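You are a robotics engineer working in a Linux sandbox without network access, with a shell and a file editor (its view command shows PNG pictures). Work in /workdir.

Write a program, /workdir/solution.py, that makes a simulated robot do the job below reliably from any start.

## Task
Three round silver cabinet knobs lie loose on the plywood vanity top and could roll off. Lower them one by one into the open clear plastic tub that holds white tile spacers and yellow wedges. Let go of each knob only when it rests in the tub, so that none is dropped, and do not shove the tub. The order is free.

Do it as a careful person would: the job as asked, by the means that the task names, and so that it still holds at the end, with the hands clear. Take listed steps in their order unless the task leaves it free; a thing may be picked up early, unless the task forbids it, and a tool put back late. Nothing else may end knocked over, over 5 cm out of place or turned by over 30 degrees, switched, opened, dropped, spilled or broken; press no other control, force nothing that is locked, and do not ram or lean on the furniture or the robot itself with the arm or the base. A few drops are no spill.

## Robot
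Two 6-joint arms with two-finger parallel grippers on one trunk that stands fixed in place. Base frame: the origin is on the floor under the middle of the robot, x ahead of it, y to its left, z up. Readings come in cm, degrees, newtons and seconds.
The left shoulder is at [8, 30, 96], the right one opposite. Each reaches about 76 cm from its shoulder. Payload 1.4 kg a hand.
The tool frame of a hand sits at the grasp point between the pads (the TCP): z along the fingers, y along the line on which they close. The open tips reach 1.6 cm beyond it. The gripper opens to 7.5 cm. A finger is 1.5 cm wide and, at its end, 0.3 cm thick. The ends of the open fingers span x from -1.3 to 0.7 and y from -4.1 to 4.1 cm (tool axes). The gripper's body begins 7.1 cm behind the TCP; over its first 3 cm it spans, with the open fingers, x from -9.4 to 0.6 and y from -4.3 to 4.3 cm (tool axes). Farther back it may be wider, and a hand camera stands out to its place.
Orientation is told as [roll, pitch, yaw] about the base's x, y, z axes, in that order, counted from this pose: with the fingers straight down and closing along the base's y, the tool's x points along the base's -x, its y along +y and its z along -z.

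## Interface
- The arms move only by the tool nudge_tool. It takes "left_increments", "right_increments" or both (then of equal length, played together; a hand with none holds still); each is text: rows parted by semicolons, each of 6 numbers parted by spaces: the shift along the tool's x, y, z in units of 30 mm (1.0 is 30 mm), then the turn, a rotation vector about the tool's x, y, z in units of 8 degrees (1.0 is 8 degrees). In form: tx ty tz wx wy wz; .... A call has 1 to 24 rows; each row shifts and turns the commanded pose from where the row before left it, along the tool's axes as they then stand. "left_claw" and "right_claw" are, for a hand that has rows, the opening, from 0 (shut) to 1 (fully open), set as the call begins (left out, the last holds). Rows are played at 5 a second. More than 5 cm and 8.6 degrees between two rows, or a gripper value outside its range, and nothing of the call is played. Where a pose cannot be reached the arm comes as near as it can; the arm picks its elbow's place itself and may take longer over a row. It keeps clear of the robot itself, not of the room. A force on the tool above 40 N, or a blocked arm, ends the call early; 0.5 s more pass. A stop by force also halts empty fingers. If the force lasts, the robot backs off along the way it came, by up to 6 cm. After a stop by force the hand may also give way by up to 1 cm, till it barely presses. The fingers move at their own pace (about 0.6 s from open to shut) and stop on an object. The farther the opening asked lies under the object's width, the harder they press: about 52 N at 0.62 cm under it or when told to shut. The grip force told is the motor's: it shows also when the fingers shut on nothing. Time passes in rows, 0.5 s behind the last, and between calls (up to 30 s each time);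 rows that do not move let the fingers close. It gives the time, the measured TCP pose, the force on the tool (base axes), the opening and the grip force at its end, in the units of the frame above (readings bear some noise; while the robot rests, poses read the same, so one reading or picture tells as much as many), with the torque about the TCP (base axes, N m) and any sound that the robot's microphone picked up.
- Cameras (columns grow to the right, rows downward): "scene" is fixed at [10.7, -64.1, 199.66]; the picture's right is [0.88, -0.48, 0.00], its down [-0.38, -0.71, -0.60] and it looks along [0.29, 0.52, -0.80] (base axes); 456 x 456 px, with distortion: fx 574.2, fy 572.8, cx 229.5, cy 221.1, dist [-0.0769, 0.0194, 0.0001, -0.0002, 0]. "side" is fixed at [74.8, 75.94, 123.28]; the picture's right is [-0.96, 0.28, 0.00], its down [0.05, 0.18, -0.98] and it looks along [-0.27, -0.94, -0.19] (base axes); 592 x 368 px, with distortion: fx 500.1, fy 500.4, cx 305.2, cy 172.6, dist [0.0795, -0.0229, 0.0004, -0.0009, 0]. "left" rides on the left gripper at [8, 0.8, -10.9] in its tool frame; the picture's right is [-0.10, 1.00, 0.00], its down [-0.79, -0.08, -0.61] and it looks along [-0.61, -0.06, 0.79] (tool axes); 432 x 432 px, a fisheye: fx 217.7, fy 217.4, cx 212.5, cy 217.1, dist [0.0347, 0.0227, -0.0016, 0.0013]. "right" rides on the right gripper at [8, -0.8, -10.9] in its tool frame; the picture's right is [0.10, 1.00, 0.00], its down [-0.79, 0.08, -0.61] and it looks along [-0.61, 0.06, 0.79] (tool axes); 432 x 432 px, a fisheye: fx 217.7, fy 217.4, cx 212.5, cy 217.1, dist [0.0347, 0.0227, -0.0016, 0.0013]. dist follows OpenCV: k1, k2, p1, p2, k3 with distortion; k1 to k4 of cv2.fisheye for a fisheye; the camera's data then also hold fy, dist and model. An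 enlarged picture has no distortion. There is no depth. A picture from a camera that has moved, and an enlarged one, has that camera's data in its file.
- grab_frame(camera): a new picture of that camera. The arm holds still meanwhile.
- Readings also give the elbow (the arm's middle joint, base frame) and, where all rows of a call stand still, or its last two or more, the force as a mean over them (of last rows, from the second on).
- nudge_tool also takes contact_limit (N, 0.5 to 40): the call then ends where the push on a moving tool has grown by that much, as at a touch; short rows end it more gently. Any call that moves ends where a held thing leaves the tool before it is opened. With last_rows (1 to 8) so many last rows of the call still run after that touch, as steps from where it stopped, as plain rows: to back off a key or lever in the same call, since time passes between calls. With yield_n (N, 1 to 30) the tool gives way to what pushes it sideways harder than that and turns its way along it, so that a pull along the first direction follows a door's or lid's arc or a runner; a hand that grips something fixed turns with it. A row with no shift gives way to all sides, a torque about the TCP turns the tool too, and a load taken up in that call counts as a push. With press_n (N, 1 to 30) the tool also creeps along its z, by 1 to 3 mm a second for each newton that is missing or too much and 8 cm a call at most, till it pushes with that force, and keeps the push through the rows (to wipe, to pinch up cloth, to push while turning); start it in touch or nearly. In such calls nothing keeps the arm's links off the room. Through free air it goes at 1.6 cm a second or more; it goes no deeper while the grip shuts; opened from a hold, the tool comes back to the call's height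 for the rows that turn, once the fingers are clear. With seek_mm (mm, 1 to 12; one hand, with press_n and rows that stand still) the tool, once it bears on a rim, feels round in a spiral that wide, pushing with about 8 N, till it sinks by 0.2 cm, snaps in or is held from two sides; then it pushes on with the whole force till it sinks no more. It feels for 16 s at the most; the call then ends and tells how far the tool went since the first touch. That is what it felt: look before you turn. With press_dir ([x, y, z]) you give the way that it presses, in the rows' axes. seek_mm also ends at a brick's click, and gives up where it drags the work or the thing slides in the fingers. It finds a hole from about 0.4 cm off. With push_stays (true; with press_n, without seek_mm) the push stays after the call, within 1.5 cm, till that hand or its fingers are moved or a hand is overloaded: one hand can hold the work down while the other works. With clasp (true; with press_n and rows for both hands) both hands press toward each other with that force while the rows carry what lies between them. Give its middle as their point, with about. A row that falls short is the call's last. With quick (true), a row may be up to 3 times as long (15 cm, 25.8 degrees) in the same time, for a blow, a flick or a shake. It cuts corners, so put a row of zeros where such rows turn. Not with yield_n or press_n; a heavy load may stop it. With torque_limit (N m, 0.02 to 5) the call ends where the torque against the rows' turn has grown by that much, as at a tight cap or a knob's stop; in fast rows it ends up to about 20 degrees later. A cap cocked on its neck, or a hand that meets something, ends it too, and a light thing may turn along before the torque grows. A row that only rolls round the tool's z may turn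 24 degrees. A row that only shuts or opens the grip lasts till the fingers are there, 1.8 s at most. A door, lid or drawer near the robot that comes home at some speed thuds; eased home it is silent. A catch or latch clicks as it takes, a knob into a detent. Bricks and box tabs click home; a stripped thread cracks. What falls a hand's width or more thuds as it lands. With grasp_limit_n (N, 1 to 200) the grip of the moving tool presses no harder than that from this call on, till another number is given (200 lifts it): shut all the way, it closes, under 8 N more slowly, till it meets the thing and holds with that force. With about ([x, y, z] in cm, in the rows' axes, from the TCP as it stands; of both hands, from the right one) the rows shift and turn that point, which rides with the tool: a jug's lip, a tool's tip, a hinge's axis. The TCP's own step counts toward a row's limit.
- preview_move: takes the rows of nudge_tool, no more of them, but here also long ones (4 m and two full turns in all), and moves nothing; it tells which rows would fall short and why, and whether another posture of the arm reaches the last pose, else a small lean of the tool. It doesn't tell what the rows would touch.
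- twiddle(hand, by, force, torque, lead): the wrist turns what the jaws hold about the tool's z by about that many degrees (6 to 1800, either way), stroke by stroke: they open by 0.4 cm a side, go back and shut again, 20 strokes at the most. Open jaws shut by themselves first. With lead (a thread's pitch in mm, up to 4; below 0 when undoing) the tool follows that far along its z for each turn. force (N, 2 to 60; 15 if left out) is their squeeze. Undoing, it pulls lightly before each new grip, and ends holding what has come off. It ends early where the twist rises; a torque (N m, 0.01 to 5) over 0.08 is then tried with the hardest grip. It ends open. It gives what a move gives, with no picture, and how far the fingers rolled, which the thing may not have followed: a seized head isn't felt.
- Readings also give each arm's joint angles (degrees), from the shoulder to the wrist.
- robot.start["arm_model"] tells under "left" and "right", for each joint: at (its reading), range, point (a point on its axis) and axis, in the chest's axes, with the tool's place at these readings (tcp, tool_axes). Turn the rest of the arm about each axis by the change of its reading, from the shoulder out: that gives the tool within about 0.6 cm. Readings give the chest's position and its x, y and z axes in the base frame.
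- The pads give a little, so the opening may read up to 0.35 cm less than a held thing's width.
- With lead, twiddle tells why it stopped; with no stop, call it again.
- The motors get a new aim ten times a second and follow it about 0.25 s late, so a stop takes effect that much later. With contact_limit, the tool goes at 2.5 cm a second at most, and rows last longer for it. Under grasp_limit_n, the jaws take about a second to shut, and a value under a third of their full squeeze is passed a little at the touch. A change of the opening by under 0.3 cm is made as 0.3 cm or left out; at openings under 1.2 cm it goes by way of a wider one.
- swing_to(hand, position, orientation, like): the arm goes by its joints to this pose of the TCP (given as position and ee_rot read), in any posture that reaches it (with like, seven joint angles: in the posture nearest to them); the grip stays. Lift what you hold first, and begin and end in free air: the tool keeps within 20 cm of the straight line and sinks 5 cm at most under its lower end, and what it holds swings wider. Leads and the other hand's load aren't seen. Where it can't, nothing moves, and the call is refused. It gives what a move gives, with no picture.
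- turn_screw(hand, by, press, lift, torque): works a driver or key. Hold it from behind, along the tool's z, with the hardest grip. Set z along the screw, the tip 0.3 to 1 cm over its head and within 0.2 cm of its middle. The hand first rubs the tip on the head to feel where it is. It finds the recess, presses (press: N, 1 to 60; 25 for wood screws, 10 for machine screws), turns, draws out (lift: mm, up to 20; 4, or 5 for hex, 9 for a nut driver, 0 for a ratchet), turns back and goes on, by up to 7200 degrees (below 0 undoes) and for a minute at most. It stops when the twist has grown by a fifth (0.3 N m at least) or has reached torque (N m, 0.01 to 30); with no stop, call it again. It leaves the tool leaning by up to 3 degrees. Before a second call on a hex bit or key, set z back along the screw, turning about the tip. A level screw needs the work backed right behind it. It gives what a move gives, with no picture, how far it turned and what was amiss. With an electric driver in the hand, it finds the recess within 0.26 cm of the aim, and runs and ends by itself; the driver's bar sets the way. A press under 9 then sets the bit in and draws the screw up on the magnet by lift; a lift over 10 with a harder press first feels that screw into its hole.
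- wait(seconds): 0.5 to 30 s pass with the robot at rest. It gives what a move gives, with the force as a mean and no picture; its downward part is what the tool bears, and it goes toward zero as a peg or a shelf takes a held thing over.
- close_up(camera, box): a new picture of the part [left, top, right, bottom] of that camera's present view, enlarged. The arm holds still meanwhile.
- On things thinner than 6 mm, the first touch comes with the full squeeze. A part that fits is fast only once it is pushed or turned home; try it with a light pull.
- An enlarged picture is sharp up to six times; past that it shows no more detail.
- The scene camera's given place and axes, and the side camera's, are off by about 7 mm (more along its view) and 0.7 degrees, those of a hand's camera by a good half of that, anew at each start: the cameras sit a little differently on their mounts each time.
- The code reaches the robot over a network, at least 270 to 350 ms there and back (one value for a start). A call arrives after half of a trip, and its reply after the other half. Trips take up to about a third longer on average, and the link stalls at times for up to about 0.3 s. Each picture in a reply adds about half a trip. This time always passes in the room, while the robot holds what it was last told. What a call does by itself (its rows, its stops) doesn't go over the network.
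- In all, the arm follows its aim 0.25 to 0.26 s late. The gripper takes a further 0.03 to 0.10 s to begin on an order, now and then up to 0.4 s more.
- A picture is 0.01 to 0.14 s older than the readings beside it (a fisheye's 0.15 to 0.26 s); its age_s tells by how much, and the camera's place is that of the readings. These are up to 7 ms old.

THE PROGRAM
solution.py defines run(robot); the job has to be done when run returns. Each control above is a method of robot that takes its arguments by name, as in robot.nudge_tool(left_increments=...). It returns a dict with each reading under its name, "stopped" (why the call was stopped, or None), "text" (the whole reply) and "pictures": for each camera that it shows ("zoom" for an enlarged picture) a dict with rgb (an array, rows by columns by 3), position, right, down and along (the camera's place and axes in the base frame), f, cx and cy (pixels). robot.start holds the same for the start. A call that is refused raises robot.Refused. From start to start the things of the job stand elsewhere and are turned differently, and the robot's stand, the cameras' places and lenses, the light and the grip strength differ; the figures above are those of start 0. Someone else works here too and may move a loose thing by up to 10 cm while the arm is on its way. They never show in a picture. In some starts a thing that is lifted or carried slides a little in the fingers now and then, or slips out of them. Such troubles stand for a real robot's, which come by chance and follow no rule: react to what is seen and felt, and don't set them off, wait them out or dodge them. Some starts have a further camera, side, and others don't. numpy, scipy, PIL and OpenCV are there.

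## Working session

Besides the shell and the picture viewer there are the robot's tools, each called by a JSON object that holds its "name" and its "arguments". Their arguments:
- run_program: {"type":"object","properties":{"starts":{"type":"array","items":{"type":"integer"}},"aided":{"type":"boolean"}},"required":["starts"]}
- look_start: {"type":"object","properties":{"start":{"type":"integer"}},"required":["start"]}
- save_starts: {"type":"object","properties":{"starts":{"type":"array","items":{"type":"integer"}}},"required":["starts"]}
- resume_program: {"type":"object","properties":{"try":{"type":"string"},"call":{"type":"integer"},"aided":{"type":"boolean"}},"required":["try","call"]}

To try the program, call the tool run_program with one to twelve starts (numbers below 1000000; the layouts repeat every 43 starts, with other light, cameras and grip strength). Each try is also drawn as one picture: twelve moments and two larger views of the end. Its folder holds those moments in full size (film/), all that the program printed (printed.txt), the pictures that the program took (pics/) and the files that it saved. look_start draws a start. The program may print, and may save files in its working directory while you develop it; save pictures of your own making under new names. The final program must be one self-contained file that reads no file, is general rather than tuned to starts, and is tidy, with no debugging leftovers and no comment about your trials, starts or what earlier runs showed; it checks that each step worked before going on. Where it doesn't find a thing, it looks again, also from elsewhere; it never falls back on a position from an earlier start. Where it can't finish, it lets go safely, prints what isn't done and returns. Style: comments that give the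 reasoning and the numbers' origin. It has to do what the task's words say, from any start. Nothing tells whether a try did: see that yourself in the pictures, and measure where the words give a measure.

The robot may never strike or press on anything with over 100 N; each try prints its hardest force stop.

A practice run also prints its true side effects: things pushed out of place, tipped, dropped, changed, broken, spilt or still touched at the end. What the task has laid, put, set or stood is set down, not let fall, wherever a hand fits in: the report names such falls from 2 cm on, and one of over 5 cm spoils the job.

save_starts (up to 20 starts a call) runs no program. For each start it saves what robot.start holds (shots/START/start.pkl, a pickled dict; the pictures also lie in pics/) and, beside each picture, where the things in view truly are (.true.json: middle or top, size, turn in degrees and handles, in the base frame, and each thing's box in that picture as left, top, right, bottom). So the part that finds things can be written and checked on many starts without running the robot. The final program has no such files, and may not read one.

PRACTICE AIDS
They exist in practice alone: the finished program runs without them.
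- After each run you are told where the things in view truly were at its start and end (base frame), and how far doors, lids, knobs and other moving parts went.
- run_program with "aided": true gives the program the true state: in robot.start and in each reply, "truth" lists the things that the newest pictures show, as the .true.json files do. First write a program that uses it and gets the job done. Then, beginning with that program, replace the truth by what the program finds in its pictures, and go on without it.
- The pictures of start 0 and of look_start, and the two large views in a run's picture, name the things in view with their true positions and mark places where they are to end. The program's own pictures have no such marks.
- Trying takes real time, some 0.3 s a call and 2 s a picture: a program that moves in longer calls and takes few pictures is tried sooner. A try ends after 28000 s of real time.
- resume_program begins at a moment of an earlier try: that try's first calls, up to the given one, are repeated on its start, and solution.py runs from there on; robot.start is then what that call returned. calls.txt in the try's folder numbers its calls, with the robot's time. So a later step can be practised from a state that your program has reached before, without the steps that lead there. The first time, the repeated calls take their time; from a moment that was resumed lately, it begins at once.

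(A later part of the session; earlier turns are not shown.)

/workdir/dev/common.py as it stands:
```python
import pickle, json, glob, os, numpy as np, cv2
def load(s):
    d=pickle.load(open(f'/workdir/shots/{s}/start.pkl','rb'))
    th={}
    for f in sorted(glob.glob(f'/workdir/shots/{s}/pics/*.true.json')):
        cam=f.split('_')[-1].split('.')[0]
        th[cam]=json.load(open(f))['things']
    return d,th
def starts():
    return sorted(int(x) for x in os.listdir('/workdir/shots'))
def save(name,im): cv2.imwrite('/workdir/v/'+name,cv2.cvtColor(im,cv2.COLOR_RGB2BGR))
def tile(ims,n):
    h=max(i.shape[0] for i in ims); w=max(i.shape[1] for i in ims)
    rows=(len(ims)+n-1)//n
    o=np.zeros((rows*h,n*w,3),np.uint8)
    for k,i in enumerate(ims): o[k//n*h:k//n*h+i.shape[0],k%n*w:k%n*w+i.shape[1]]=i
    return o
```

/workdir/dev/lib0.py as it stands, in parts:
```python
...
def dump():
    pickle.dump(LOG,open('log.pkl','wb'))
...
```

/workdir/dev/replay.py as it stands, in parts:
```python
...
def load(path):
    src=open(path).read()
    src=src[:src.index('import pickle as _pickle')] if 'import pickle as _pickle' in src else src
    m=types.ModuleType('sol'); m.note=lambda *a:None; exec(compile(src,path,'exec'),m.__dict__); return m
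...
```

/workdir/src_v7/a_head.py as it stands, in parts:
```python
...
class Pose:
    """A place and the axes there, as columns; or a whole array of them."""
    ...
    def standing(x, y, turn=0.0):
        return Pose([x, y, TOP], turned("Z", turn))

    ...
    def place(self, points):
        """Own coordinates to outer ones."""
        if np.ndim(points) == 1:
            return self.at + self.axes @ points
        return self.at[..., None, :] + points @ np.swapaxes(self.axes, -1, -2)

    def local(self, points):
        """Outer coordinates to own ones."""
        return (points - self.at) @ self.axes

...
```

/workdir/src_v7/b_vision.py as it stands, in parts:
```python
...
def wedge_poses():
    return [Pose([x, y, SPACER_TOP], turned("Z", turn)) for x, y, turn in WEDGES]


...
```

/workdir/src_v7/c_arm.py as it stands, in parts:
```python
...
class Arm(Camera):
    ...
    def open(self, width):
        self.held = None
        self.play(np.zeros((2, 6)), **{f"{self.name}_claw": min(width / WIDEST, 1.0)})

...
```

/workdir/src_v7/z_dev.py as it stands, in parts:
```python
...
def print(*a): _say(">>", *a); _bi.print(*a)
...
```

```bash
cd /workdir && cat > dev/c1.py <<'EOF'
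import sys; sys.path.insert(0,'/workdir/dev')
from lib import *
import collections
seen={}; names=collections.Counter()
for d in sorted(glob.glob('/workdir/runs/0*')):
    if not os.path.exists(d+'/log.pkl'): continue
    try: L=pickle.load(open(d+'/log.pkl','rb'))
    except Exception: continue
    P=None
    for e in L:
        if not isinstance(e,tuple) or e[0]=='note' or not isinstance(e[-1],dict): continue
        T=e[-1].get('truth') or []
        tt=[t for t in T if 'tub' in t['name']]
        if tt: P=Pose.standing(*tt[0]['centre'][:2],tt[0]['yaw']); yaw=tt[0]['yaw']
        if P is None: continue
        if any('knob' in t['name'] and np.all(np.abs(P.local(np.array(t['centre']))[:2])<7) and t['centre'][2]<96 for t in T): break
        for t in T:
            names[t['name']]+=1
            if 'centre' not in t: continue
            l=P.local(np.array(t['centre']))
            if np.all(np.abs(l[:2])<7) and 'tub' not in t['name'] and 'knob' not in t['name']:
                key=(t['name'],round(l[0]/1.6+0.5),round(l[1]/1.2+0.25),round(l[2]/0.25))
                seen.setdefault(key,[]).append((l,t.get('size'),(t.get('yaw',0)-yaw)%360,t.get('tilt')))
print(names)
for key in sorted(seen):
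    v=seen[key]; print(key[0],len(v),np.mean([a[0] for a in v],0),np.std([a[0] for a in v],0),v[0][1],np.round([a[2] for a in v][:2]),v[0][3])
EOF
python dev/c1.py
```

```text
Counter({'tile spacer': 47192, 'construction screw': 25735, 'cabinet knob': 23187, 'levelling wedge': 8453, 'clear plastic tub': 7729, 'bit holder': 1601, 'orange rag': 1404, 'left chest top drawer': 1247, 'screw box': 1168, 'foam knee pad': 207, 'notched trowel': 85, 'spray bottle': 85, 'screw box lid': 73, 'right chest top drawer': 3})
levelling wedge 1624 [-0.43 -4.81  2.6 ] [0.05 0.02 0.  ] [9.0, 1.9, 1.4] [0. 0.] 0
levelling wedge 1144 [0.  0.  2.6] [0. 0. 0.] [9.0, 1.9, 1.4] [358. 358.] 0
levelling wedge 1885 [-0.37  2.39  2.6 ] [0.03 0.02 0.  ] [9.0, 1.9, 1.4] [180. 180.] 0
levelling wedge 2386 [-0.26  4.81  2.6 ] [0.03 0.01 0.  ] [9.0, 1.9, 1.4] [1. 1.] 0
levelling wedge 6 [ 0.15 -4.96  2.6 ] [0. 0. 0.] [9.0, 1.9, 1.4] [5. 5.] 0
levelling wedge 1404 [ 0.4  -2.39  2.6 ] [0.04 0.02 0.  ] [9.0, 1.9, 1.4] [178. 178.] 0
levelling wedge 4 [0.2  0.04 2.6 ] [0. 0. 0.] [9.0, 1.9, 1.4] [0. 0.] 0
tile spacer 1303 [-4.45 -4.7   0.6 ] [0.04 0.03 0.  ] [2.8, 2.8, 0.5] [330. 330.] 0
tile spacer 1562 [-4.43 -4.71  1.1 ] [0.04 0.02 0.  ] [2.8, 2.8, 0.5] [25. 25.] 0
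tile spacer 1703 [-4.46 -4.68  1.6 ] [0.03 0.04 0.  ] [2.8, 2.8, 0.5] [352. 352.] 0
tile spacer 1548 [-4.44 -1.51  0.6 ] [0.03 0.03 0.  ] [2.8, 2.8, 0.5] [322. 322.] 0
tile spacer 1901 [-4.44 -1.49  1.1 ] [0.03 0.03 0.  ] [2.8, 2.8, 0.5] [326. 326.] 0
tile spacer 1962 [-4.48 -1.63  1.6 ] [0.04 0.03 0.  ] [2.8, 2.8, 0.5] [355. 355.] 0
tile spacer 1831 [-4.42  1.59  0.6 ] [0.04 0.03 0.  ] [2.8, 2.8, 0.5] [339. 339.] 0
tile spacer 2070 [-4.39  1.63  1.1 ] [0.03 0.02 0.  ] [2.8, 2.8, 0.5] [22. 22.] 0
tile spacer 2413 [-4.41  1.62  1.6 ] [0.03 0.02 0.  ] [2.8, 2.8, 0.5] [12. 12.] 0
tile spacer 1814 [-4.42  4.74  0.6 ] [0.03 0.02 0.  ] [2.8, 2.8, 0.5] [40. 39.] 0
tile spacer 1998 [-4.36  4.71  1.1 ] [0.03 0.03 0.  ] [2.8, 2.8, 0.5] [22. 22.] 0
tile spacer 2177 [-4.39  4.66  1.6 ] [0.03 0.04 0.  ] [2.8, 2.8, 0.5] [0. 0.] 0
tile spacer 960 [-1.49 -4.67  0.6 ] [0.02 0.04 0.  ] [2.8, 2.8, 0.5] [340. 340.] 0
tile spacer 1215 [-1.51 -4.79  1.1 ] [0.05 0.02 0.  ] [2.8, 2.8, 0.5] [318. 318.] 0
tile spacer 1195 [-1.48 -4.71  1.6 ] [0.05 0.02 0.  ] [2.8, 2.8, 0.5] [4. 4.] 0
tile spacer 27 [-1.53 -1.64  0.6 ] [0.07 0.02 0.  ] [2.8, 2.8, 0.5] [347. 347.] 0
tile spacer 156 [-1.48 -1.55  1.1 ] [0.04 0.03 0.  ] [2.8, 2.8, 0.5] [34. 34.] 0
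tile spacer 451 [-1.51 -1.56  1.6 ] [0.03 0.03 0.  ] [2.8, 2.8, 0.5] [353. 353.] 0
tile spacer 1 [-1.49  1.64  0.6 ] [0. 0. 0.] [2.8, 2.8, 0.5] [41.] 0
tile spacer 75 [-1.51  1.59  1.1 ] [0.04 0.02 0.  ] [2.8, 2.8, 0.5] [39. 39.] 0
tile spacer 324 [-1.42  1.58  1.6 ] [0.03 0.02 0.  ] [2.8, 2.8, 0.5] [1. 1.] 0
tile spacer 1207 [-1.49  4.67  0.6 ] [0.02 0.02 0.  ] [2.8, 2.8, 0.5] [27. 27.] 0
tile spacer 1346 [-1.46  4.74  1.1 ] [0.04 0.04 0.  ] [2.8, 2.8, 0.5] [38. 38.] 0
tile spacer 1355 [-1.43  4.78  1.6 ] [0.03 0.02 0.  ] [2.8, 2.8, 0.5] [2. 2.] 0
tile spacer 697 [ 1.45 -4.79  0.6 ] [0.04 0.02 0.  ] [2.8, 2.8, 0.5] [345. 345.] 0
tile spacer 662 [ 1.48 -4.69  1.1 ] [0.03 0.03 0.  ] [2.8, 2.8, 0.5] [14. 14.] 0
tile spacer 772 [ 1.48 -4.71  1.6 ] [0.03 0.02 0.  ] [2.8, 2.8, 0.5] [5. 5.] 0
tile spacer 11 [ 1.45 -1.52  0.6 ] [0.02 0.03 0.  ] [2.8, 2.8, 0.5] [324. 323.] 0
tile spacer 119 [ 1.46 -1.64  1.1 ] [0.02 0.02 0.  ] [2.8, 2.8, 0.5] [15. 15.] 0
tile spacer 363 [ 1.51 -1.57  1.6 ] [0.03 0.03 0.  ] [2.8, 2.8, 0.5] [357. 357.] 0
tile spacer 22 [1.5  1.48 1.1 ] [0. 0. 0.] [2.8, 2.8, 0.5] [40. 40.] 0
tile spacer 94 [1.5  1.49 1.6 ] [0.01 0.01 0.  ] [2.8, 2.8, 0.5] [1. 1.] 0
tile spacer 3 [1.45 1.55 0.6 ] [0. 0. 0.] [2.8, 2.8, 0.5] [321. 321.] 0
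tile spacer 89 [1.48 1.56 1.1 ] [0.03 0.03 0.  ] [2.8, 2.8, 0.5] [41. 41.] 0
tile spacer 372 [1.51 1.53 1.6 ] [0.03 0.02 0.  ] [2.8, 2.8, 0.5] [1. 1.] 0
tile spacer 906 [1.52 4.79 0.6 ] [0.02 0.03 0.  ] [2.8, 2.8, 0.5] [322. 322.] 0
tile spacer 1121 [1.51 4.67 1.1 ] [0.02 0.02 0.  ] [2.8, 2.8, 0.5] [13. 13.] 0
tile spacer 941 [1.46 4.76 1.6 ] [0.03 0.02 0.  ] [2.8, 2.8, 0.5] [7. 7.] 0
tile spacer 28 [ 1.67 -4.7   0.6 ] [0.07 0.09 0.  ] [2.8, 2.8, 0.5] [346. 346.] 0
tile spacer 25 [ 1.8 -4.6  1.1] [0.03 0.05 0.  ] [2.8, 2.8, 0.5] [16. 16.] 0
tile spacer 28 [ 1.77 -4.61  1.6 ] [0.05 0.03 0.  ] [2.8, 2.8, 0.5] [7. 7.] 0
tile spacer 3 [ 1.8  -4.46  1.1 ] [0. 0. 0.] [2.8, 2.8, 0.5] [17. 17.] 0
tile spacer 5 [ 1.82 -1.57  1.1 ] [0.04 0.01 0.  ] [2.8, 2.8, 0.5] [18. 19.] 0
tile spacer 10 [ 1.72 -1.5   1.6 ] [0.   0.01 0.  ] [2.8, 2.8, 0.5] [358. 358.] 0
tile spacer 610 [ 4.45 -4.64  0.6 ] [0.04 0.04 0.  ] [2.8, 2.8, 0.5] [332. 332.] 0
tile spacer 690 [ 4.43 -4.7   1.1 ] [0.04 0.03 0.  ] [2.8, 2.8, 0.5] [336. 336.] 0
tile spacer 905 [ 4.38 -4.81  1.6 ] [0.05 0.03 0.  ] [2.8, 2.8, 0.5] [4. 4.] 0
tile spacer 12 [ 4.51 -4.36  0.6 ] [0.02 0.06 0.  ] [2.8, 2.8, 0.5] [332. 332.] 0
tile spacer 9 [ 4.51 -4.36  1.1 ] [0.01 0.05 0.  ] [2.8, 2.8, 0.5] [337. 337.] 0
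tile spacer 5 [ 4.51 -4.42  1.6 ] [0.01 0.   0.  ] [2.8, 2.8, 0.5] [5. 5.] 0
tile spacer 589 [ 4.38 -1.61  0.6 ] [0.05 0.05 0.  ] [2.8, 2.8, 0.5] [327. 327.] 0
tile spacer 800 [ 4.44 -1.58  1.1 ] [0.05 0.05 0.  ] [2.8, 2.8, 0.5] [36. 36.] 0
tile spacer 1183 [ 4.39 -1.62  1.6 ] [0.04 0.04 0.  ] [2.8, 2.8, 0.5] [0. 0.] 0
tile spacer 615 [4.44 1.46 1.6 ] [0.03 0.02 0.  ] [2.8, 2.8, 0.5] [8. 8.] 0
tile spacer 616 [4.39 1.65 0.6 ] [0.02 0.03 0.  ] [2.8, 2.8, 0.5] [16. 16.] 0
tile spacer 842 [4.39 1.65 1.1 ] [0.02 0.02 0.  ] [2.8, 2.8, 0.5] [23. 23.] 0
tile spacer 655 [4.44 1.54 1.6 ] [0.01 0.03 0.  ] [2.8, 2.8, 0.5] [ 8. 11.] 0
tile spacer 706 [4.44 4.75 0.6 ] [0.04 0.02 0.  ] [2.8, 2.8, 0.5] [17. 17.] 0
tile spacer 901 [4.48 4.74 1.1 ] [0.02 0.04 0.  ] [2.8, 2.8, 0.5] [338. 338.] 0
tile spacer 1189 [4.4  4.77 1.6 ] [0.03 0.03 0.  ] [2.8, 2.8, 0.5] [12. 12.] 0
```

```bash
cd /workdir && python -c "import mujoco" ; python -c "import pybullet"; cat > dev/c2.py <<'EOF'
"""every logged release: true spot, tilt, outcome"""
import sys; sys.path.insert(0,'/workdir/dev')
from lib import *
rows=[]
for d in sorted(glob.glob('/workdir/runs/0*')):
    if int(os.path.basename(d)[:3])<20 or not os.path.exists(d+'/log.pkl'): continue
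    try: L=pickle.load(open(d+'/log.pkl','rb'))
    except Exception: continue
    P=None; heldk=None; before={}; drop=None; pend=None; knobs=[]; out=[]; wt=0; st=0; lower=None
    for e in L:
        if e[0]=='note':
            if e[1]=='drop': drop=e[2][0]
            if e[1]=='lower': lower=e[2]
            if e[1]=='stowed' and P is not None: pend=dict(drop=drop,held=heldk,gap=lower[2])
            if e[1]=='look' and pend:
                pend['after']=knobs; pend['wt']=wt; pend['st']=st; out.append(pend); pend=None
            continue
        T=e[-1].get('truth') or []
        tt=[t for t in T if 'tub' in t['name']]
        if tt: P=Pose.standing(*tt[0]['centre'][:2],tt[0]['yaw'])
        if P is None or not e[-1].get('pictures'): continue
        K=[(P.local(np.array(t['centre'])),t['tilt']) for t in T if 'knob' in t['name']]
        K=[k for k in K if np.all(np.abs(k[0][:2])<7)]
        hi=[k for k in K if k[0][2]>5.2]
        if hi: heldk=hi[0]
        if e[1].get('camera')=='scene' and len(K): knobs=K
        W=[t['tilt'] for t in T if 'wedge' in t['name']]; S=[t['tilt'] for t in T if 'spacer' in t['name']]
        if W: wt=max(wt,max(W))
        if S: st=max(st,max(S))
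    if out:
        print(os.path.basename(d),'end wedge %d spacer %d'%(wt,st),' '.join('[%.1f %.1f %.1f]%d'%(*k[0],k[1]) for k in knobs))
        print('      ',' | '.join('plan %.1f %.1f true %.1f %.1f t%d gap %.1f w%d s%d'%(*o['drop'][:2],*o['held'][0][:2],o['held'][1],o['gap'],o['wt'],o['st']) for o in out if o['held'] is not None))
        rows.append((d,out,knobs,wt,st))
pickle.dump(rows,open('/workdir/dev/c2.pkl','wb'))
EOF
python dev/c2.py
```

```text
020_start0 end wedge 31 spacer 23 [-1.6 5.2 3.8]7 [-0.8 0.4 3.4]30 [3.2 3.5 2.8]34
       plan -1.5 3.2 true -1.7 3.3 t22 gap -0.1 w0 s0 | plan 2.2 2.4 true 2.0 2.2 t15 gap -0.4 w31 s23 | plan -0.8 -0.0 true -0.7 -0.1 t12 gap -0.1 w31 s23
020_start14 end wedge 0 spacer 0 [4.9 3.2 2.7]26 [0.7 1.2 3.9]7 [2.9 -2.4 3.6]7
       plan 2.2 -2.4 true 2.2 -2.6 t7 gap -0.1 w0 s0 | plan 0.0 0.8 true 0.4 1.0 t2 gap 0.2 w0 s0 | plan 3.8 2.4 true 3.3 2.2 t4 gap -0.4 w0 s0
020_start16 end wedge 9 spacer 9 [4.5 1.9 4.4]7 [4.7 -4.0 3.3]14 [2.0 -0.7 2.0]83
       plan 1.5 -0.8 true 1.7 -1.1 t13 gap -0.3 w0 s0 | plan 3.8 -4.0 true 3.9 -3.9 t26 gap 0.6 w2 s2 | plan 3.8 2.4 true 4.0 1.6 t20 gap -0.1 w9 s9
020_start7 end wedge 8 spacer 3 [-1.8 3.1 4.1]7 [-1.3 -1.8 4.1]7 [-3.6 -0.0 3.3]14
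       plan -3.0 -0.0 true -2.9 -0.1 t16 gap -0.3 w7 s1 | plan -1.5 3.2 true -1.7 3.1 t14 gap -0.3 w8 s3 | plan -0.8 -1.6 true -1.0 -1.9 t4 gap 0.1 w8 s3
021_start0 end wedge 0 spacer 0 [4.2 -3.9 3.2]120 [-0.1 4.9 4.0]7 [-1.5 -0.2 3.8]7
       plan -0.8 -0.8 true -0.8 -0.8 t10 gap 0.1 w0 s0 | plan 0.0 3.2 true -0.4 3.6 t18 gap 0.1 w0 s0
021_start14 end wedge 0 spacer 0 [-0.1 -2.5 4.0]7 [2.7 0.0 4.3]7
       plan 2.2 -0.0 true 2.5 -0.3 t3 gap -0.2 w0 s0 | plan -0.8 -2.4 true -0.3 -2.5 t5 gap -0.2 w0 s0
021_start16 end wedge 0 spacer 0 [2.4 3.6 4.0]23 [0.6 -1.6 4.1]4 [4.0 -0.0 4.4]7
       plan 0.0 -1.6 true 0.3 -1.9 t10 gap 0.0 w0 s0 | plan 2.2 4.0 true 2.1 4.0 t18 gap -0.3 w0 s0 | plan 3.8 -0.0 true 3.7 -0.2 t17 gap 0.1 w0 s0
021_start19 end wedge 1 spacer 1 [4.2 0.5 4.3]7 [-1.6 4.1 4.1]7 [0.1 0.8 3.8]7
       plan 3.0 -0.0 true 3.2 -0.1 t22 gap -0.1 w1 s1 | plan -2.2 3.2 true -1.9 3.3 t24 gap -0.2 w1 s1 | plan 0.0 0.8 true 0.1 0.8 t7 gap -0.0 w1 s1
021_start6 end wedge 0 spacer 0 [-2.5 2.7 4.1]114 [0.5 0.4 4.0]7 [1.3 3.2 4.0]13
       plan 1.5 3.2 true 1.3 3.2 t21 gap -0.4 w0 s0 | plan 0.0 -0.0 true 0.1 0.1 t17 gap -0.1 w0 s0 | plan -3.0 2.4 true -2.8 2.1 t134 gap -0.0 w0 s0
021_start9 end wedge 0 spacer 0 [0.7 -1.9 4.0]6 [2.8 3.8 4.0]25 [4.0 0.0 4.4]7
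       plan 2.2 4.0 true 2.5 3.8 t8 gap -0.2 w0 s0 | plan 0.0 -1.6 true 0.2 -1.9 t7 gap -0.2 w0 s0 | plan 3.8 -0.0 true 3.8 -0.1 t15 gap 0.1 w0 s0
026_start14 end wedge 1 spacer 0 [3.8 0.0 4.3]7 [0.6 2.3 4.0]7 [-0.2 -1.8 4.0]7
       plan -0.8 -1.6 true -0.6 -1.9 t6 gap -0.2 w0 s0 | plan 3.0 -0.0 true 3.3 -0.1 t6 gap -0.3 w0 s0 | plan 0.0 2.4 true 0.2 2.0 t2 gap 0.0 w1 s0
026_start19 end wedge 12 spacer 0 [-1.6 3.9 4.1]12 [3.8 3.2 3.9]69 [-0.8 -0.5 3.9]101
       plan -0.8 -0.8 true -0.7 -0.8 t117 gap 0.1 w0 s0 | plan 3.0 0.8 true 3.3 1.1 t15 gap 0.1 w0 s0 | plan -1.5 3.2 true -1.9 3.1 t19 gap 0.2 w12 s0
026_start5 end wedge 28 spacer 27 [-4.5 -4.4 3.7]11 [-4.0 4.6 4.0]56 [-1.7 0.0 3.6]7
       plan -3.0 3.2 true -3.1 3.1 t16 gap -0.2 w2 s3 | plan -0.8 -0.0 true -1.1 -0.1 t14 gap -0.1 w2 s3 | plan -3.8 -3.2 true -3.6 -3.3 t22 gap 0.3 w28 s27
026_start9 end wedge 0 spacer 0 [1.2 -2.1 4.1]9 [4.0 -0.1 4.4]7 [1.9 4.3 4.2]7
       plan 3.8 -0.0 true 3.7 0.1 t12 gap 0.2 w0 s0 | plan 1.5 4.0 true 1.8 4.1 t13 gap -0.1 w0 s0 | plan 0.8 -1.6 true 0.8 -1.9 t5 gap -0.3 w0 s0
027_start1 end wedge 0 spacer 0 [-1.0 -0.3 3.8]7 [0.9 2.6 3.8]7 [-3.1 2.8 4.3]7
       plan 0.8 2.4 true 0.7 2.4 t11 gap -0.2 w0 s0 | plan -3.0 2.4 true -2.7 2.5 t10 gap -0.2 w0 s0 | plan -0.8 -0.8 true -0.8 -0.7 t6 gap -0.1 w0 s0
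027_start10 end wedge 0 spacer 0 [-0.8 -1.4 4.1]7 [-3.4 2.3 4.3]7 [1.6 2.6 3.7]7
       plan -0.8 -1.6 true -0.8 -1.3 t8 gap -0.1 w0 s0 | plan 1.5 1.6 true 1.6 1.7 t2 gap 0.1 w0 s0 | plan -3.0 2.4 true -3.2 2.2 t14 gap -0.2 w0 s0
027_start2 end wedge 14 spacer 6 [3.1 0.1 4.3]7 [0.3 2.0 3.9]7 [-0.7 -3.7 3.9]15
       plan -0.8 -2.4 true -0.9 -2.4 t14 gap 0.1 w14 s0 | plan 3.0 -0.0 true 2.9 0.3 t7 gap -0.2 w14 s6 | plan 0.0 1.6 true 0.1 2.0 t5 gap -0.5 w14 s6
027_start3 end wedge 48 spacer 21 [1.8 -1.2 4.3]4 [-3.0 -4.0 3.1]56 [-1.2 2.0 4.1]5
       plan -2.2 -2.4 true -2.4 -2.3 t12 gap -0.1 w48 s21 | plan 1.5 -1.6 true 1.6 -1.1 t4 gap 0.1 w48 s21 | plan -0.8 1.6 true -1.1 2.1 t8 gap -0.1 w48 s21
027_start4 end wedge 0 spacer 0 [1.5 0.0 4.1]7 [0.0 4.0 3.8]109 [3.7 3.2 3.6]142
       plan 1.5 -0.0 true 1.8 -0.1 t3 gap 0.1 w0 s0 | plan 0.0 4.0 true -0.0 3.9 t111 gap -0.4 w0 s0 | plan 3.8 4.0 true 3.9 3.8 t109 gap -0.2 w0 s0
027_start8 end wedge 13 spacer 0 [-1.5 -3.3 4.1]14 [-0.7 1.5 4.0]6 [3.2 -0.3 4.3]7
       plan 3.0 -0.0 true 2.9 -0.2 t17 gap -0.3 w0 s0 | plan -0.8 1.6 true -0.7 1.5 t7 gap -0.1 w0 s0 | plan -1.5 -2.4 true -1.4 -2.7 t4 gap -0.9 w13 s0
028_start11 end wedge 6 spacer 6 [-0.8 3.8 4.1]4 [3.5 0.3 4.3]7 [-0.7 0.3 3.8]7
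       plan -0.8 3.2 true -0.6 3.3 t7 gap -0.0 w6 s6 | plan 3.0 -0.0 true 3.1 -0.2 t5 gap 0.0 w6 s6 | plan -0.8 -0.0 true -0.8 0.0 t2 gap -0.0 w6 s6
028_start12 end wedge 9 spacer 0 [-3.2 -2.5 4.4]7 [-2.3 2.2 4.2]7 [1.1 -2.4 3.8]7
       plan -2.2 2.4 true -2.2 2.4 t7 gap -0.1 w0 s0 | plan 1.5 -1.6 true 0.9 -1.7 t10 gap -0.1 w9 s0 | plan -3.0 -2.4 true -2.9 -2.3 t16 gap 0.1 w9 s0
028_start13 end wedge 0 spacer 0 [-1.4 2.7 4.1]7 [3.1 0.1 4.3]7 [2.6 3.6 4.1]33
       plan 3.0 -0.0 true 3.0 -0.1 t9 gap -0.2 w0 s0 | plan -1.5 2.4 true -1.4 2.4 t9 gap -0.1 w0 s0 | plan 2.2 4.0 true 2.4 4.0 t19 gap -0.3 w0 s0
028_start15 end wedge 10 spacer 6 [-0.6 0.2 3.8]7 [0.2 3.5 4.1]5 [3.4 0.2 4.3]7
       plan 0.0 3.2 true 0.3 3.1 t11 gap -0.1 w10 s6 | plan -0.8 -0.0 true -0.6 0.0 t5 gap 0.1 w10 s6 | plan 3.0 -0.0 true 3.2 -0.3 t12 gap -0.4 w10 s6
028_start17 end wedge 0 spacer 0 [-2.7 1.8 4.2]7 [1.2 -0.9 4.1]7 [-2.7 -4.3 4.1]20
       plan -2.2 1.6 true -2.4 1.9 t17 gap -0.1 w0 s0 | plan 1.5 -0.0 true 1.4 -0.5 t2 gap 0.2 w0 s0 | plan -2.2 -2.4 true -2.6 -3.0 t4 gap 0.2 w0 s0
028_start18 end wedge 0 spacer 0 [-2.4 -1.7 4.3]7 [1.9 -1.1 3.6]116
       plan -2.2 -2.4 true -2.4 -2.1 t8 gap -0.1 w0 s0 | plan 1.5 -0.8 true 1.8 -0.7 t108 gap -0.2 w0 s0
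029_start18 end wedge 0 spacer 0 [-2.4 -1.7 4.3]7 [-1.8 2.4 4.0]109 [2.4 -0.1 4.2]7
       plan -1.5 1.6 true -1.7 2.5 t108 gap -0.0 w0 s0 | plan 2.2 -0.0 true 2.3 0.2 t9 gap 0.0 w0 s0
030_start18 end wedge 0 spacer 0 [-2.4 -2.3 4.3]7 [0.6 -0.4 3.9]111 [-3.1 2.5 4.3]7
       plan 0.8 -0.0 true 0.6 -0.3 t112 gap -0.2 w0 s0 | plan -3.0 2.4 true -3.0 2.7 t10 gap -0.1 w0 s0
031_start18 end wedge 0 spacer 0 [-2.5 -2.4 4.3]7 [1.0 -1.8 3.9]117 [-3.1 2.2 4.3]7
       plan 1.5 -0.8 true 1.2 -1.2 t108 gap -0.2 w0 s0 | plan -3.0 2.4 true -3.0 2.1 t12 gap -0.3 w0 s0
032_start43 end wedge 4 spacer 4 [2.5 1.2 3.5]7 [-2.3 0.2 4.1]7 [-2.6 3.3 2.6]45
       plan -3.0 3.2 true -2.9 3.2 t21 gap -0.0 w0 s0 | plan -1.5 0.8 true -1.7 0.8 t8 gap 0.2 w4 s4 | plan 2.2 0.8 true 2.2 0.6 t16 gap -0.2 w4 s4
032_start48 end wedge 36 spacer 0 [-2.9 0.4 3.7]7 [-4.4 -4.4 3.4]20 [-4.4 4.1 4.4]7
       plan -0.8 -0.0 true -0.9 0.1 t11 gap 0.0 w0 s0 | plan -3.8 -3.2 true -3.7 -3.1 t20 gap 0.0 w36 s0 | plan -3.8 3.2 true -3.4 4.0 t19 gap 0.3 w36 s0
032_start52 end wedge 26 spacer 0 [3.8 -3.2 3.9]26 [3.4 1.3 4.0]29 [1.2 -1.9 4.1]6
       plan 3.0 -4.0 true 2.8 -3.9 t24 gap -0.1 w24 s0 | plan 3.0 0.8 true 3.1 1.0 t9 gap -0.2 w24 s0 | plan 0.8 -1.6 true 1.1 -1.8 t9 gap -0.4 w26 s0
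032_start55 end wedge 0 spacer 0 [-2.7 2.3 4.2]7 [0.5 -3.3 4.1]7 [2.4 -0.3 4.2]7
       plan 0.8 -2.4 true 0.5 -2.9 t20 gap 0.6 w0 s0 | plan -3.0 2.4 true -2.3 2.5 t18 gap -0.1 w0 s0 | plan 2.2 -0.0 true 2.0 -0.2 t5 gap 0.0 w0 s0
032_start57 end wedge 0 spacer 0 [3.7 2.6 3.5]7 [1.5 -0.7 4.1]7
       plan 2.2 -0.0 true 2.4 -0.2 t3 gap 0.0 w0 s0 | plan 0.0 3.2 true 3.2 2.1 t6 gap 0.2 w0 s0
032_start62 end wedge 0 spacer 0 [-2.6 2.7 4.2]7 [-0.3 0.1 3.9]7 [1.3 3.6 4.1]11
       plan -3.0 2.4 true -2.7 2.3 t21 gap -0.1 w0 s0 | plan 1.5 3.2 true 1.3 3.3 t17 gap -0.3 w0 s0 | plan 0.0 -0.0 true -0.2 0.2 t11 gap 0.1 w0 s0
034_start105 end wedge 0 spacer 0 [0.0 4.2 4.0]6 [2.3 0.5 4.2]7 [-1.5 0.0 3.7]7
       plan 2.2 -0.0 true 2.1 -0.1 t14 gap -0.0 w0 s0 | plan 0.0 3.2 true 0.1 3.0 t21 gap 0.3 w0 s0 | plan -1.5 -0.0 true -1.6 -0.1 t4 gap -0.2 w0 s0
034_start48 end wedge 0 spacer 0 [-3.2 2.5 4.2]7 [-0.3 0.1 3.9]7
       plan 0.0 -0.0 true 0.1 0.0 t6 gap 0.2 w0 s0 | plan -3.0 2.4 true -3.1 2.6 t1 gap 0.1 w0 s0
034_start55 end wedge 0 spacer 0 [-3.8 2.1 4.2]7 [0.2 0.9 4.0]6 [0.9 -3.1 4.1]10
       plan 0.8 -3.2 true 0.8 -3.1 t11 gap -0.2 w0 s0 | plan -3.0 2.4 true -2.7 2.3 t17 gap -0.4 w0 s0 | plan 0.8 0.8 true 0.5 1.0 t1 gap -0.3 w0 s0
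034_start57 end wedge 0 spacer 0 [-0.4 1.5 4.0]5 [0.8 -3.3 4.1]6 [3.2 -0.2 4.3]7
       plan -0.8 1.6 true -0.7 1.3 t4 gap -0.3 w0 s0 | plan 0.8 -3.2 true 0.7 -3.5 t4 gap -0.2 w0 s0 | plan 3.0 -0.0 true 3.0 -0.2 t11 gap -0.2 w0 s0
034_start86 end wedge 3 spacer 18 [2.3 0.5 4.2]7 [-1.6 0.2 3.7]7 [0.9 3.8 4.1]7
       plan 2.2 -0.0 true 2.3 -0.1 t14 gap -0.0 w0 s0 | plan -1.5 -0.0 true -1.6 -0.1 t10 gap -0.4 w2 s18 | plan 0.8 4.0 true 1.0 3.6 t24 gap 0.2 w3 s18
034_start95 end wedge 0 spacer 0 [1.7 2.2 3.7]7 [3.9 0.2 4.4]7 [2.3 -3.3 4.1]20
       plan 0.8 2.4 true 0.5 2.5 t13 gap -0.3 w0 s0 | plan 2.2 -4.0 true 2.0 -3.7 t19 gap -0.6 w0 s0 | plan 3.8 -0.0 true 3.6 0.3 t15 gap 0.2 w0 s0
035_start48 end wedge 0 spacer 0 [-3.0 -2.5 4.4]7 [0.1 -0.2 4.0]7 [-3.3 2.2 4.3]7
       plan -3.0 -2.4 true -2.9 -2.5 t20 gap 0.1 w0 s0 | plan -3.0 2.4 true -3.1 2.2 t18 gap -0.3 w0 s0
036_start44 end wedge 30 spacer 28 [2.7 2.5 2.6]15 [0.3 1.5 2.9]87 [-2.0 2.7 3.6]15
       plan 2.2 2.4 true 2.2 2.4 t13 gap -0.5 w18 s15 | plan -2.2 2.4 true -2.0 2.2 t6 gap -0.6 w18 s25 | plan 0.8 -0.0 true 1.2 0.2 t8 gap 0.3 w30 s28
036_start45 end wedge 0 spacer 0 [3.1 0.3 4.3]7 [-0.5 1.9 4.0]5 [1.9 -3.0 4.1]15
       plan 3.0 -0.0 true 3.0 0.2 t7 gap -0.2 w0 s0 | plan 1.5 -3.2 true 1.6 -2.8 t8 gap -0.4 w0 s0 | plan -0.8 1.6 true -0.8 1.8 t3 gap -0.2 w0 s0
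036_start46 end wedge 0 spacer 0 [-1.4 1.7 4.1]7 [2.9 0.1 4.2]107 [-2.3 -2.3 4.3]7
       plan -2.2 -2.4 true -2.4 -2.2 t12 gap -0.2 w0 s0 | plan 3.0 -0.0 true 3.0 0.0 t104 gap -0.4 w0 s0 | plan -1.5 1.6 true -1.5 1.8 t10 gap -0.4 w0 s0
036_start47 end wedge 0 spacer 0 [2.4 2.1 3.9]19 [-0.1 -2.2 4.0]7 [-1.9 2.3 4.1]7
       plan 2.2 0.8 true 2.1 0.9 t4 gap -0.1 w0 s0 | plan -2.2 2.4 true -1.8 2.2 t2 gap -0.1 w0 s0 | plan -0.8 -2.4 true -0.7 -2.2 t16 gap -0.0 w0 s0
036_start49 end wedge 3 spacer 0 [0.9 3.3 4.1]10 [-0.0 0.4 4.0]7
       plan 0.8 3.2 true 0.9 3.0 t19 gap -0.3 w3 s0 | plan 0.0 -0.0 true 0.2 -0.0 t12 gap -0.0 w3 s0
036_start50 end wedge 21 spacer 14 [-3.2 -4.1 3.9]17 [-0.3 -0.1 3.9]7 [-2.7 2.6 4.2]7
       plan -2.2 2.4 true -2.1 2.3 t11 gap -0.3 w0 s0 | plan -2.2 -2.4 true -2.2 -2.4 t15 gap -0.4 w20 s14 | plan 0.0 -0.0 true 0.1 -0.2 t3 gap -0.0 w21 s14
036_start51 end wedge 0 spacer 0 [-1.6 -2.3 4.2]7 [-0.9 1.6 4.0]7 [3.2 -0.3 4.3]7
       plan 3.0 -0.0 true 3.0 -0.2 t16 gap -0.3 w0 s0 | plan -0.8 1.6 true -1.0 1.5 t8 gap -0.2 w0 s0 | plan -1.5 -2.4 true -1.7 -2.1 t2 gap -0.1 w0 s0
036_start53 end wedge 0 spacer 0 [-1.6 2.5 4.0]7 [0.1 -0.7 3.8]103 [2.0 5.1 4.2]7
       plan -0.8 2.4 true -0.7 2.4 t3 gap 0.0 w0 s0 | plan 3.0 -0.0 true 3.1 -0.3 t111 gap 0.1 w0 s0 | plan 2.2 4.8 true 2.0 4.8 t11 gap -0.1 w0 s0
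037_start54 end wedge 4 spacer 4 [3.1 -0.0 4.3]7 [-0.2 3.1 4.1]3 [-0.8 -0.7 4.1]7
       plan 0.0 3.2 true -0.1 3.2 t5 gap -0.1 w4 s4 | plan 3.0 -0.0 true 3.1 -0.2 t9 gap -0.1 w4 s4 | plan -0.8 -0.8 true -0.8 -0.8 t2 gap -0.0 w4 s4
037_start56 end wedge 0 spacer 0 [3.1 -0.0 4.3]7 [-1.0 -0.6 4.1]11 [-0.8 3.3 4.1]4
       plan 3.0 -0.0 true 2.7 -0.2 t20 gap -0.3 w0 s0 | plan -0.8 3.2 true -0.7 2.9 t25 gap -0.2 w0 s0 | plan -0.8 -0.8 true -1.1 -0.8 t3 gap 0.2 w0 s0
037_start58 end wedge 25 spacer 21 [0.2 -1.2 4.2]12 [-1.9 3.6 3.7]19 [1.6 3.4 3.4]18
       plan 1.5 2.4 true 1.5 2.2 t9 gap -0.2 w19 s17 | plan -2.2 2.4 true -2.2 2.1 t9 gap -0.4 w25 s21 | plan 0.0 -0.8 true -0.0 -1.1 t1 gap -0.1 w25 s21
037_start59 end wedge 0 spacer 0 [1.2 -2.2 4.0]11 [4.0 -0.1 4.4]7 [2.8 3.6 4.0]25
       plan 2.2 4.0 true 2.1 3.7 t18 gap -0.4 w0 s0 | plan 3.8 -0.0 true 3.9 -0.2 t18 gap -0.0 w0 s0 | plan 0.8 -1.6 true 0.7 -1.9 t10 gap -0.3 w0 s0
037_start60 end wedge 0 spacer 0 [-3.3 -2.3 4.4]7 [-0.1 0.8 4.1]6 [0.7 -2.7 4.1]12
       plan -3.0 -2.4 true -2.8 -2.2 t16 gap 0.1 w0 s0 | plan 0.8 -3.2 true 0.6 -2.9 t6 gap -0.1 w0 s0 | plan 0.0 0.8 true -0.2 0.9 t3 gap -0.1 w0 s0
037_start61 end wedge 0 spacer 0 [-2.1 2.4 4.2]7 [1.4 -0.9 4.1]7 [-2.1 -2.1 4.3]7
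       plan 1.5 -0.8 true 1.5 -0.7 t7 gap -0.0 w0 s0 | plan -2.2 -2.4 true -2.2 -2.1 t6 gap -0.2 w0 s0 | plan -2.2 2.4 true -2.1 2.4 t10 gap -0.4 w0 s0
037_start87 end wedge 32 spacer 23 [-0.2 -1.7 4.2]10 [2.6 3.7 3.3]22 [-3.1 4.0 3.6]99
       plan 2.2 2.4 true 2.1 2.3 t14 gap -0.5 w0 s0 | plan -2.2 2.4 true -2.9 2.4 t89 gap -0.2 w32 s23 | plan 0.0 -0.8 true -0.1 -1.1 t3 gap -0.2 w32 s23
037_start91 end wedge 0 spacer 0 [-3.8 -2.6 4.4]7 [-3.1 2.4 4.3]7 [-0.5 -0.1 3.9]7
       plan 0.0 -0.0 true 0.2 -0.2 t10 gap 0.1 w0 s0 | plan -3.8 -2.4 true -3.6 -2.5 t18 gap 0.2 w0 s0 | plan -3.0 2.4 true -2.9 2.4 t15 gap -0.1 w0 s0
038_start97 end wedge 0 spacer 0 [-1.7 2.4 4.0]7 [4.6 2.2 3.0]109 [-0.7 -1.6 4.1]7
       plan -1.5 2.4 true -1.4 2.3 t5 gap -0.2 w0 s0 | plan 2.2 0.8 true 2.4 0.5 t3 gap 0.2 w0 s0 | plan -0.8 -1.6 true -1.0 -2.0 t8 gap 0.0 w0 s0
039_start101 end wedge 7 spacer 4 [3.3 -0.0 4.4]7 [0.0 3.1 4.0]5 [-0.6 -0.8 4.1]6
       plan 0.0 3.2 true 0.2 2.9 t8 gap -0.2 w7 s4 | plan -0.8 -0.8 true -0.6 -1.2 t5 gap -0.0 w7 s4 | plan 3.0 -0.0 true 3.2 -0.1 t12 gap -0.2 w7 s4
039_start102 end wedge 27 spacer 15 [0.4 -2.4 4.0]7 [1.8 3.7 3.5]24 [3.3 -0.5 4.3]7
       plan 0.8 2.4 true 0.9 2.4 t17 gap -0.1 w27 s1 | plan 3.0 -0.0 true 3.3 -0.6 t16 gap -0.4 w27 s15 | plan 0.0 -1.6 true 0.1 -2.4 t7 gap -0.4 w27 s15
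039_start129 end wedge 0 spacer 0 [3.0 0.5 4.3]7 [0.1 2.9 3.9]7 [-0.9 -0.4 4.1]9
       plan 0.0 2.4 true -0.2 2.3 t18 gap 0.0 w0 s0 | plan 3.0 -0.0 true 2.9 -0.1 t13 gap -0.1 w0 s0 | plan -0.8 -0.8 true -0.8 -0.8 t9 gap 0.1 w0 s0
039_start130 end wedge 0 spacer 0 [3.4 2.0 3.3]103 [0.2 2.7 3.9]7 [-1.2 -0.3 4.1]14
       plan 0.0 2.4 true 0.1 2.3 t11 gap -0.1 w0 s0 | plan -0.8 -0.8 true -0.9 -1.2 t5 gap -0.1 w0 s0 | plan 3.0 -0.0 true 3.3 0.9 t84 gap 0.1 w0 s0
039_start138 end wedge 0 spacer 0 [3.9 -0.3 4.4]7 [0.0 2.7 3.9]7 [1.3 -2.4 3.8]7
       plan 0.8 -2.4 true 0.6 -2.7 t9 gap -0.1 w0 s0 | plan 0.0 1.6 true -0.2 1.7 t3 gap -0.1 w0 s0 | plan 3.8 -0.0 true 3.6 -0.5 t13 gap -0.1 w0 s0
039_start148 end wedge 0 spacer 0 [-2.8 3.0 4.2]7 [0.9 3.8 4.0]8 [0.0 0.3 3.9]7
       plan 0.8 3.2 true 0.9 3.1 t24 gap -0.4 w0 s0 | plan -3.0 2.4 true -2.8 2.4 t20 gap -0.1 w0 s0 | plan 0.0 -0.0 true -0.0 -0.1 t4 gap -0.1 w0 s0
039_start92 end wedge 0 spacer 0 [0.9 3.4 4.1]9 [-0.1 0.2 3.9]7 [-2.8 2.4 4.3]7
       plan 0.8 3.2 true 0.8 3.0 t16 gap -0.3 w0 s0 | plan 0.0 -0.0 true 0.1 -0.1 t18 gap -0.1 w0 s0 | plan -3.0 2.4 true -2.7 2.1 t24 gap -0.2 w0 s0
039_start99 end wedge 0 spacer 0 [3.2 0.0 4.3]7 [-0.6 -0.2 3.8]115 [-2.0 2.6 4.2]7
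       plan 3.0 -0.0 true 2.8 -0.1 t20 gap -0.3 w0 s0 | plan -2.2 2.4 true -2.2 2.3 t22 gap -0.2 w0 s0 | plan -0.8 -0.8 true -0.7 -0.2 t103 gap -0.2 w0 s0
041_start20 end wedge 0 spacer 0 [-0.8 0.1 3.8]7 [3.2 1.0 4.3]7 [1.7 -3.0 4.1]12
       plan 3.0 -0.0 true 2.9 0.2 t6 gap -0.1 w0 s0 | plan 1.5 -3.2 true 1.4 -3.1 t11 gap -0.4 w0 s0 | plan -0.8 -0.0 true -0.8 0.1 t10 gap -0.1 w0 s0
041_start22 end wedge 0 spacer 0 [-3.2 -2.5 4.4]7 [1.4 -2.4 4.0]8 [-1.0 0.5 4.0]7
       plan 1.5 -1.6 true 1.4 -1.5 t19 gap -0.1 w0 s0 | plan -3.0 -2.4 true -3.0 -2.3 t21 gap 0.1 w0 s0 | plan -0.8 0.8 true -0.9 0.8 t10 gap -0.1 w0 s0
041_start25 end wedge 0 spacer 0 [-4.0 2.1 4.4]7 [-0.8 0.1 3.9]7 [-3.8 -2.0 4.5]7
       plan 0.0 -0.0 true -0.1 0.1 t4 gap -0.1 w0 s0 | plan -3.8 2.4 true -3.7 2.1 t22 gap 0.1 w0 s0 | plan -3.8 -2.4 true -3.5 -2.0 t14 gap 0.0 w0 s0
049_start111 end wedge 33 spacer 0 [-3.3 2.8 4.3]7 [-0.8 -0.1 3.9]7 [-4.7 -2.0 3.4]14
       plan -3.0 2.4 true -3.0 2.2 t16 gap -0.2 w0 s0 | plan 0.0 -0.0 true -0.3 0.2 t3 gap -0.0 w0 s0 | plan -3.8 -2.4 true -3.6 -2.1 t14 gap -0.1 w33 s0
049_start63 end wedge 0 spacer 0 [0.3 1.6 4.0]6 [-0.0 -2.4 4.0]7 [3.3 0.1 4.3]7
       plan 3.0 -0.0 true 2.9 0.1 t10 gap -0.3 w0 s0 | plan 0.0 -2.4 true -0.1 -2.4 t5 gap -0.0 w0 s0 | plan 0.0 1.6 true -0.1 1.6 t5 gap -0.1 w0 s0
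049_start64 end wedge 0 spacer 0 [3.4 -0.0 4.3]7 [1.0 -3.0 4.1]9 [0.4 2.5 3.9]7
       plan 0.0 2.4 true 0.0 2.5 t3 gap -0.1 w0 s0 | plan 3.0 -0.0 true 3.1 0.2 t6 gap -0.2 w0 s0 | plan 0.8 -3.2 true 0.7 -3.1 t2 gap -0.1 w0 s0
049_start65 end wedge 91 spacer 59 [-2.7 -2.7 1.9]16 [1.2 -2.6 2.1]54 [3.0 0.5 3.1]89
       plan 1.5 -3.2 true 1.3 -3.0 t25 gap -0.5 w0 s0 | plan -3.8 -2.4 true -3.3 -2.2 t26 gap 0.0 w90 s55 | plan 3.0 -0.0 true 3.1 1.5 t10 gap 0.5 w91 s59
049_start66 end wedge 0 spacer 0 [0.2 -1.7 4.1]2 [0.7 2.2 3.8]7 [-2.8 2.5 4.2]7
       plan 0.0 2.4 true 0.5 2.1 t4 gap -0.2 w0 s0 | plan -3.0 2.4 true -2.8 2.4 t13 gap -0.3 w0 s0 | plan 0.0 -1.6 true 0.1 -1.6 t6 gap -0.2 w0 s0
049_start68 end wedge 24 spacer 13 [-2.9 2.1 4.3]7 [-0.3 0.2 3.9]7 [-3.6 -3.9 3.9]18
       plan -3.0 -2.4 true -2.8 -2.5 t18 gap 0.1 w24 s12 | plan -3.0 2.4 true -2.7 2.2 t18 gap -0.2 w24 s13 | plan 0.0 -0.0 true 0.0 0.2 t4 gap -0.1 w24 s13Traceback (most recent call last):
  File "<string>", line 1, in <module>
    import pybullet
ModuleNotFoundError: No module named 'pybullet'
```

```bash
cd /workdir && python -c "import mujoco; print(mujoco.__version__)"; python - <<'EOF'
import sys; sys.path.insert(0,'/workdir/dev')
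from lib import *
rows=pickle.load(open('/workdir/dev/c2.pkl','rb'))
im=np.full((900,800,3),255,np.uint8); k=70
def px(x,y): return int(400+k*x),int(450-k*y)
for x in (-4.42,-1.47,1.47,4.42):
    for y in (-4.72,-1.57,1.57,4.72):
        cv2.rectangle(im,px(x-1.4,y-.25),px(x+1.4,y+.25),(225,225,225),-1); cv2.rectangle(im,px(x-.25,y-1.4),px(x+.25,y+1.4),(225,225,225),-1)
for w in wedge_poses():
    c=w.place(np.array([(-4.5,-.95,0),(4.5,-.95,0),(4.5,.95,0),(-4.5,.95,0)]))
    cv2.polylines(im,[np.array([px(*p[:2]) for p in c])],True,(200,170,0),1); cv2.line(im,px(*c[1,:2]),px(*c[2,:2]),(200,170,0),5)
for d,out,knobs,wt,st in rows:
    w0=0
    for o in out:
        if o['held'] is None: continue
        dw=o['wt']-w0; w0=o['wt']; col=(0,150,0) if dw<5 else (255,160,0) if dw<15 else (255,0,0)
        cv2.circle(im,px(*o['held'][0][:2]),4 if dw<5 else 6,col,-1 if o['held'][1]<50 else 1)
        if dw>=5: cv2.putText(im,str(dw),tuple(np.add(px(*o['held'][0][:2]),(6,-4)).tolist()),0,0.45,(0,0,0),1)
save('a.png',im)
EOF
```

```text
3.10.0
```

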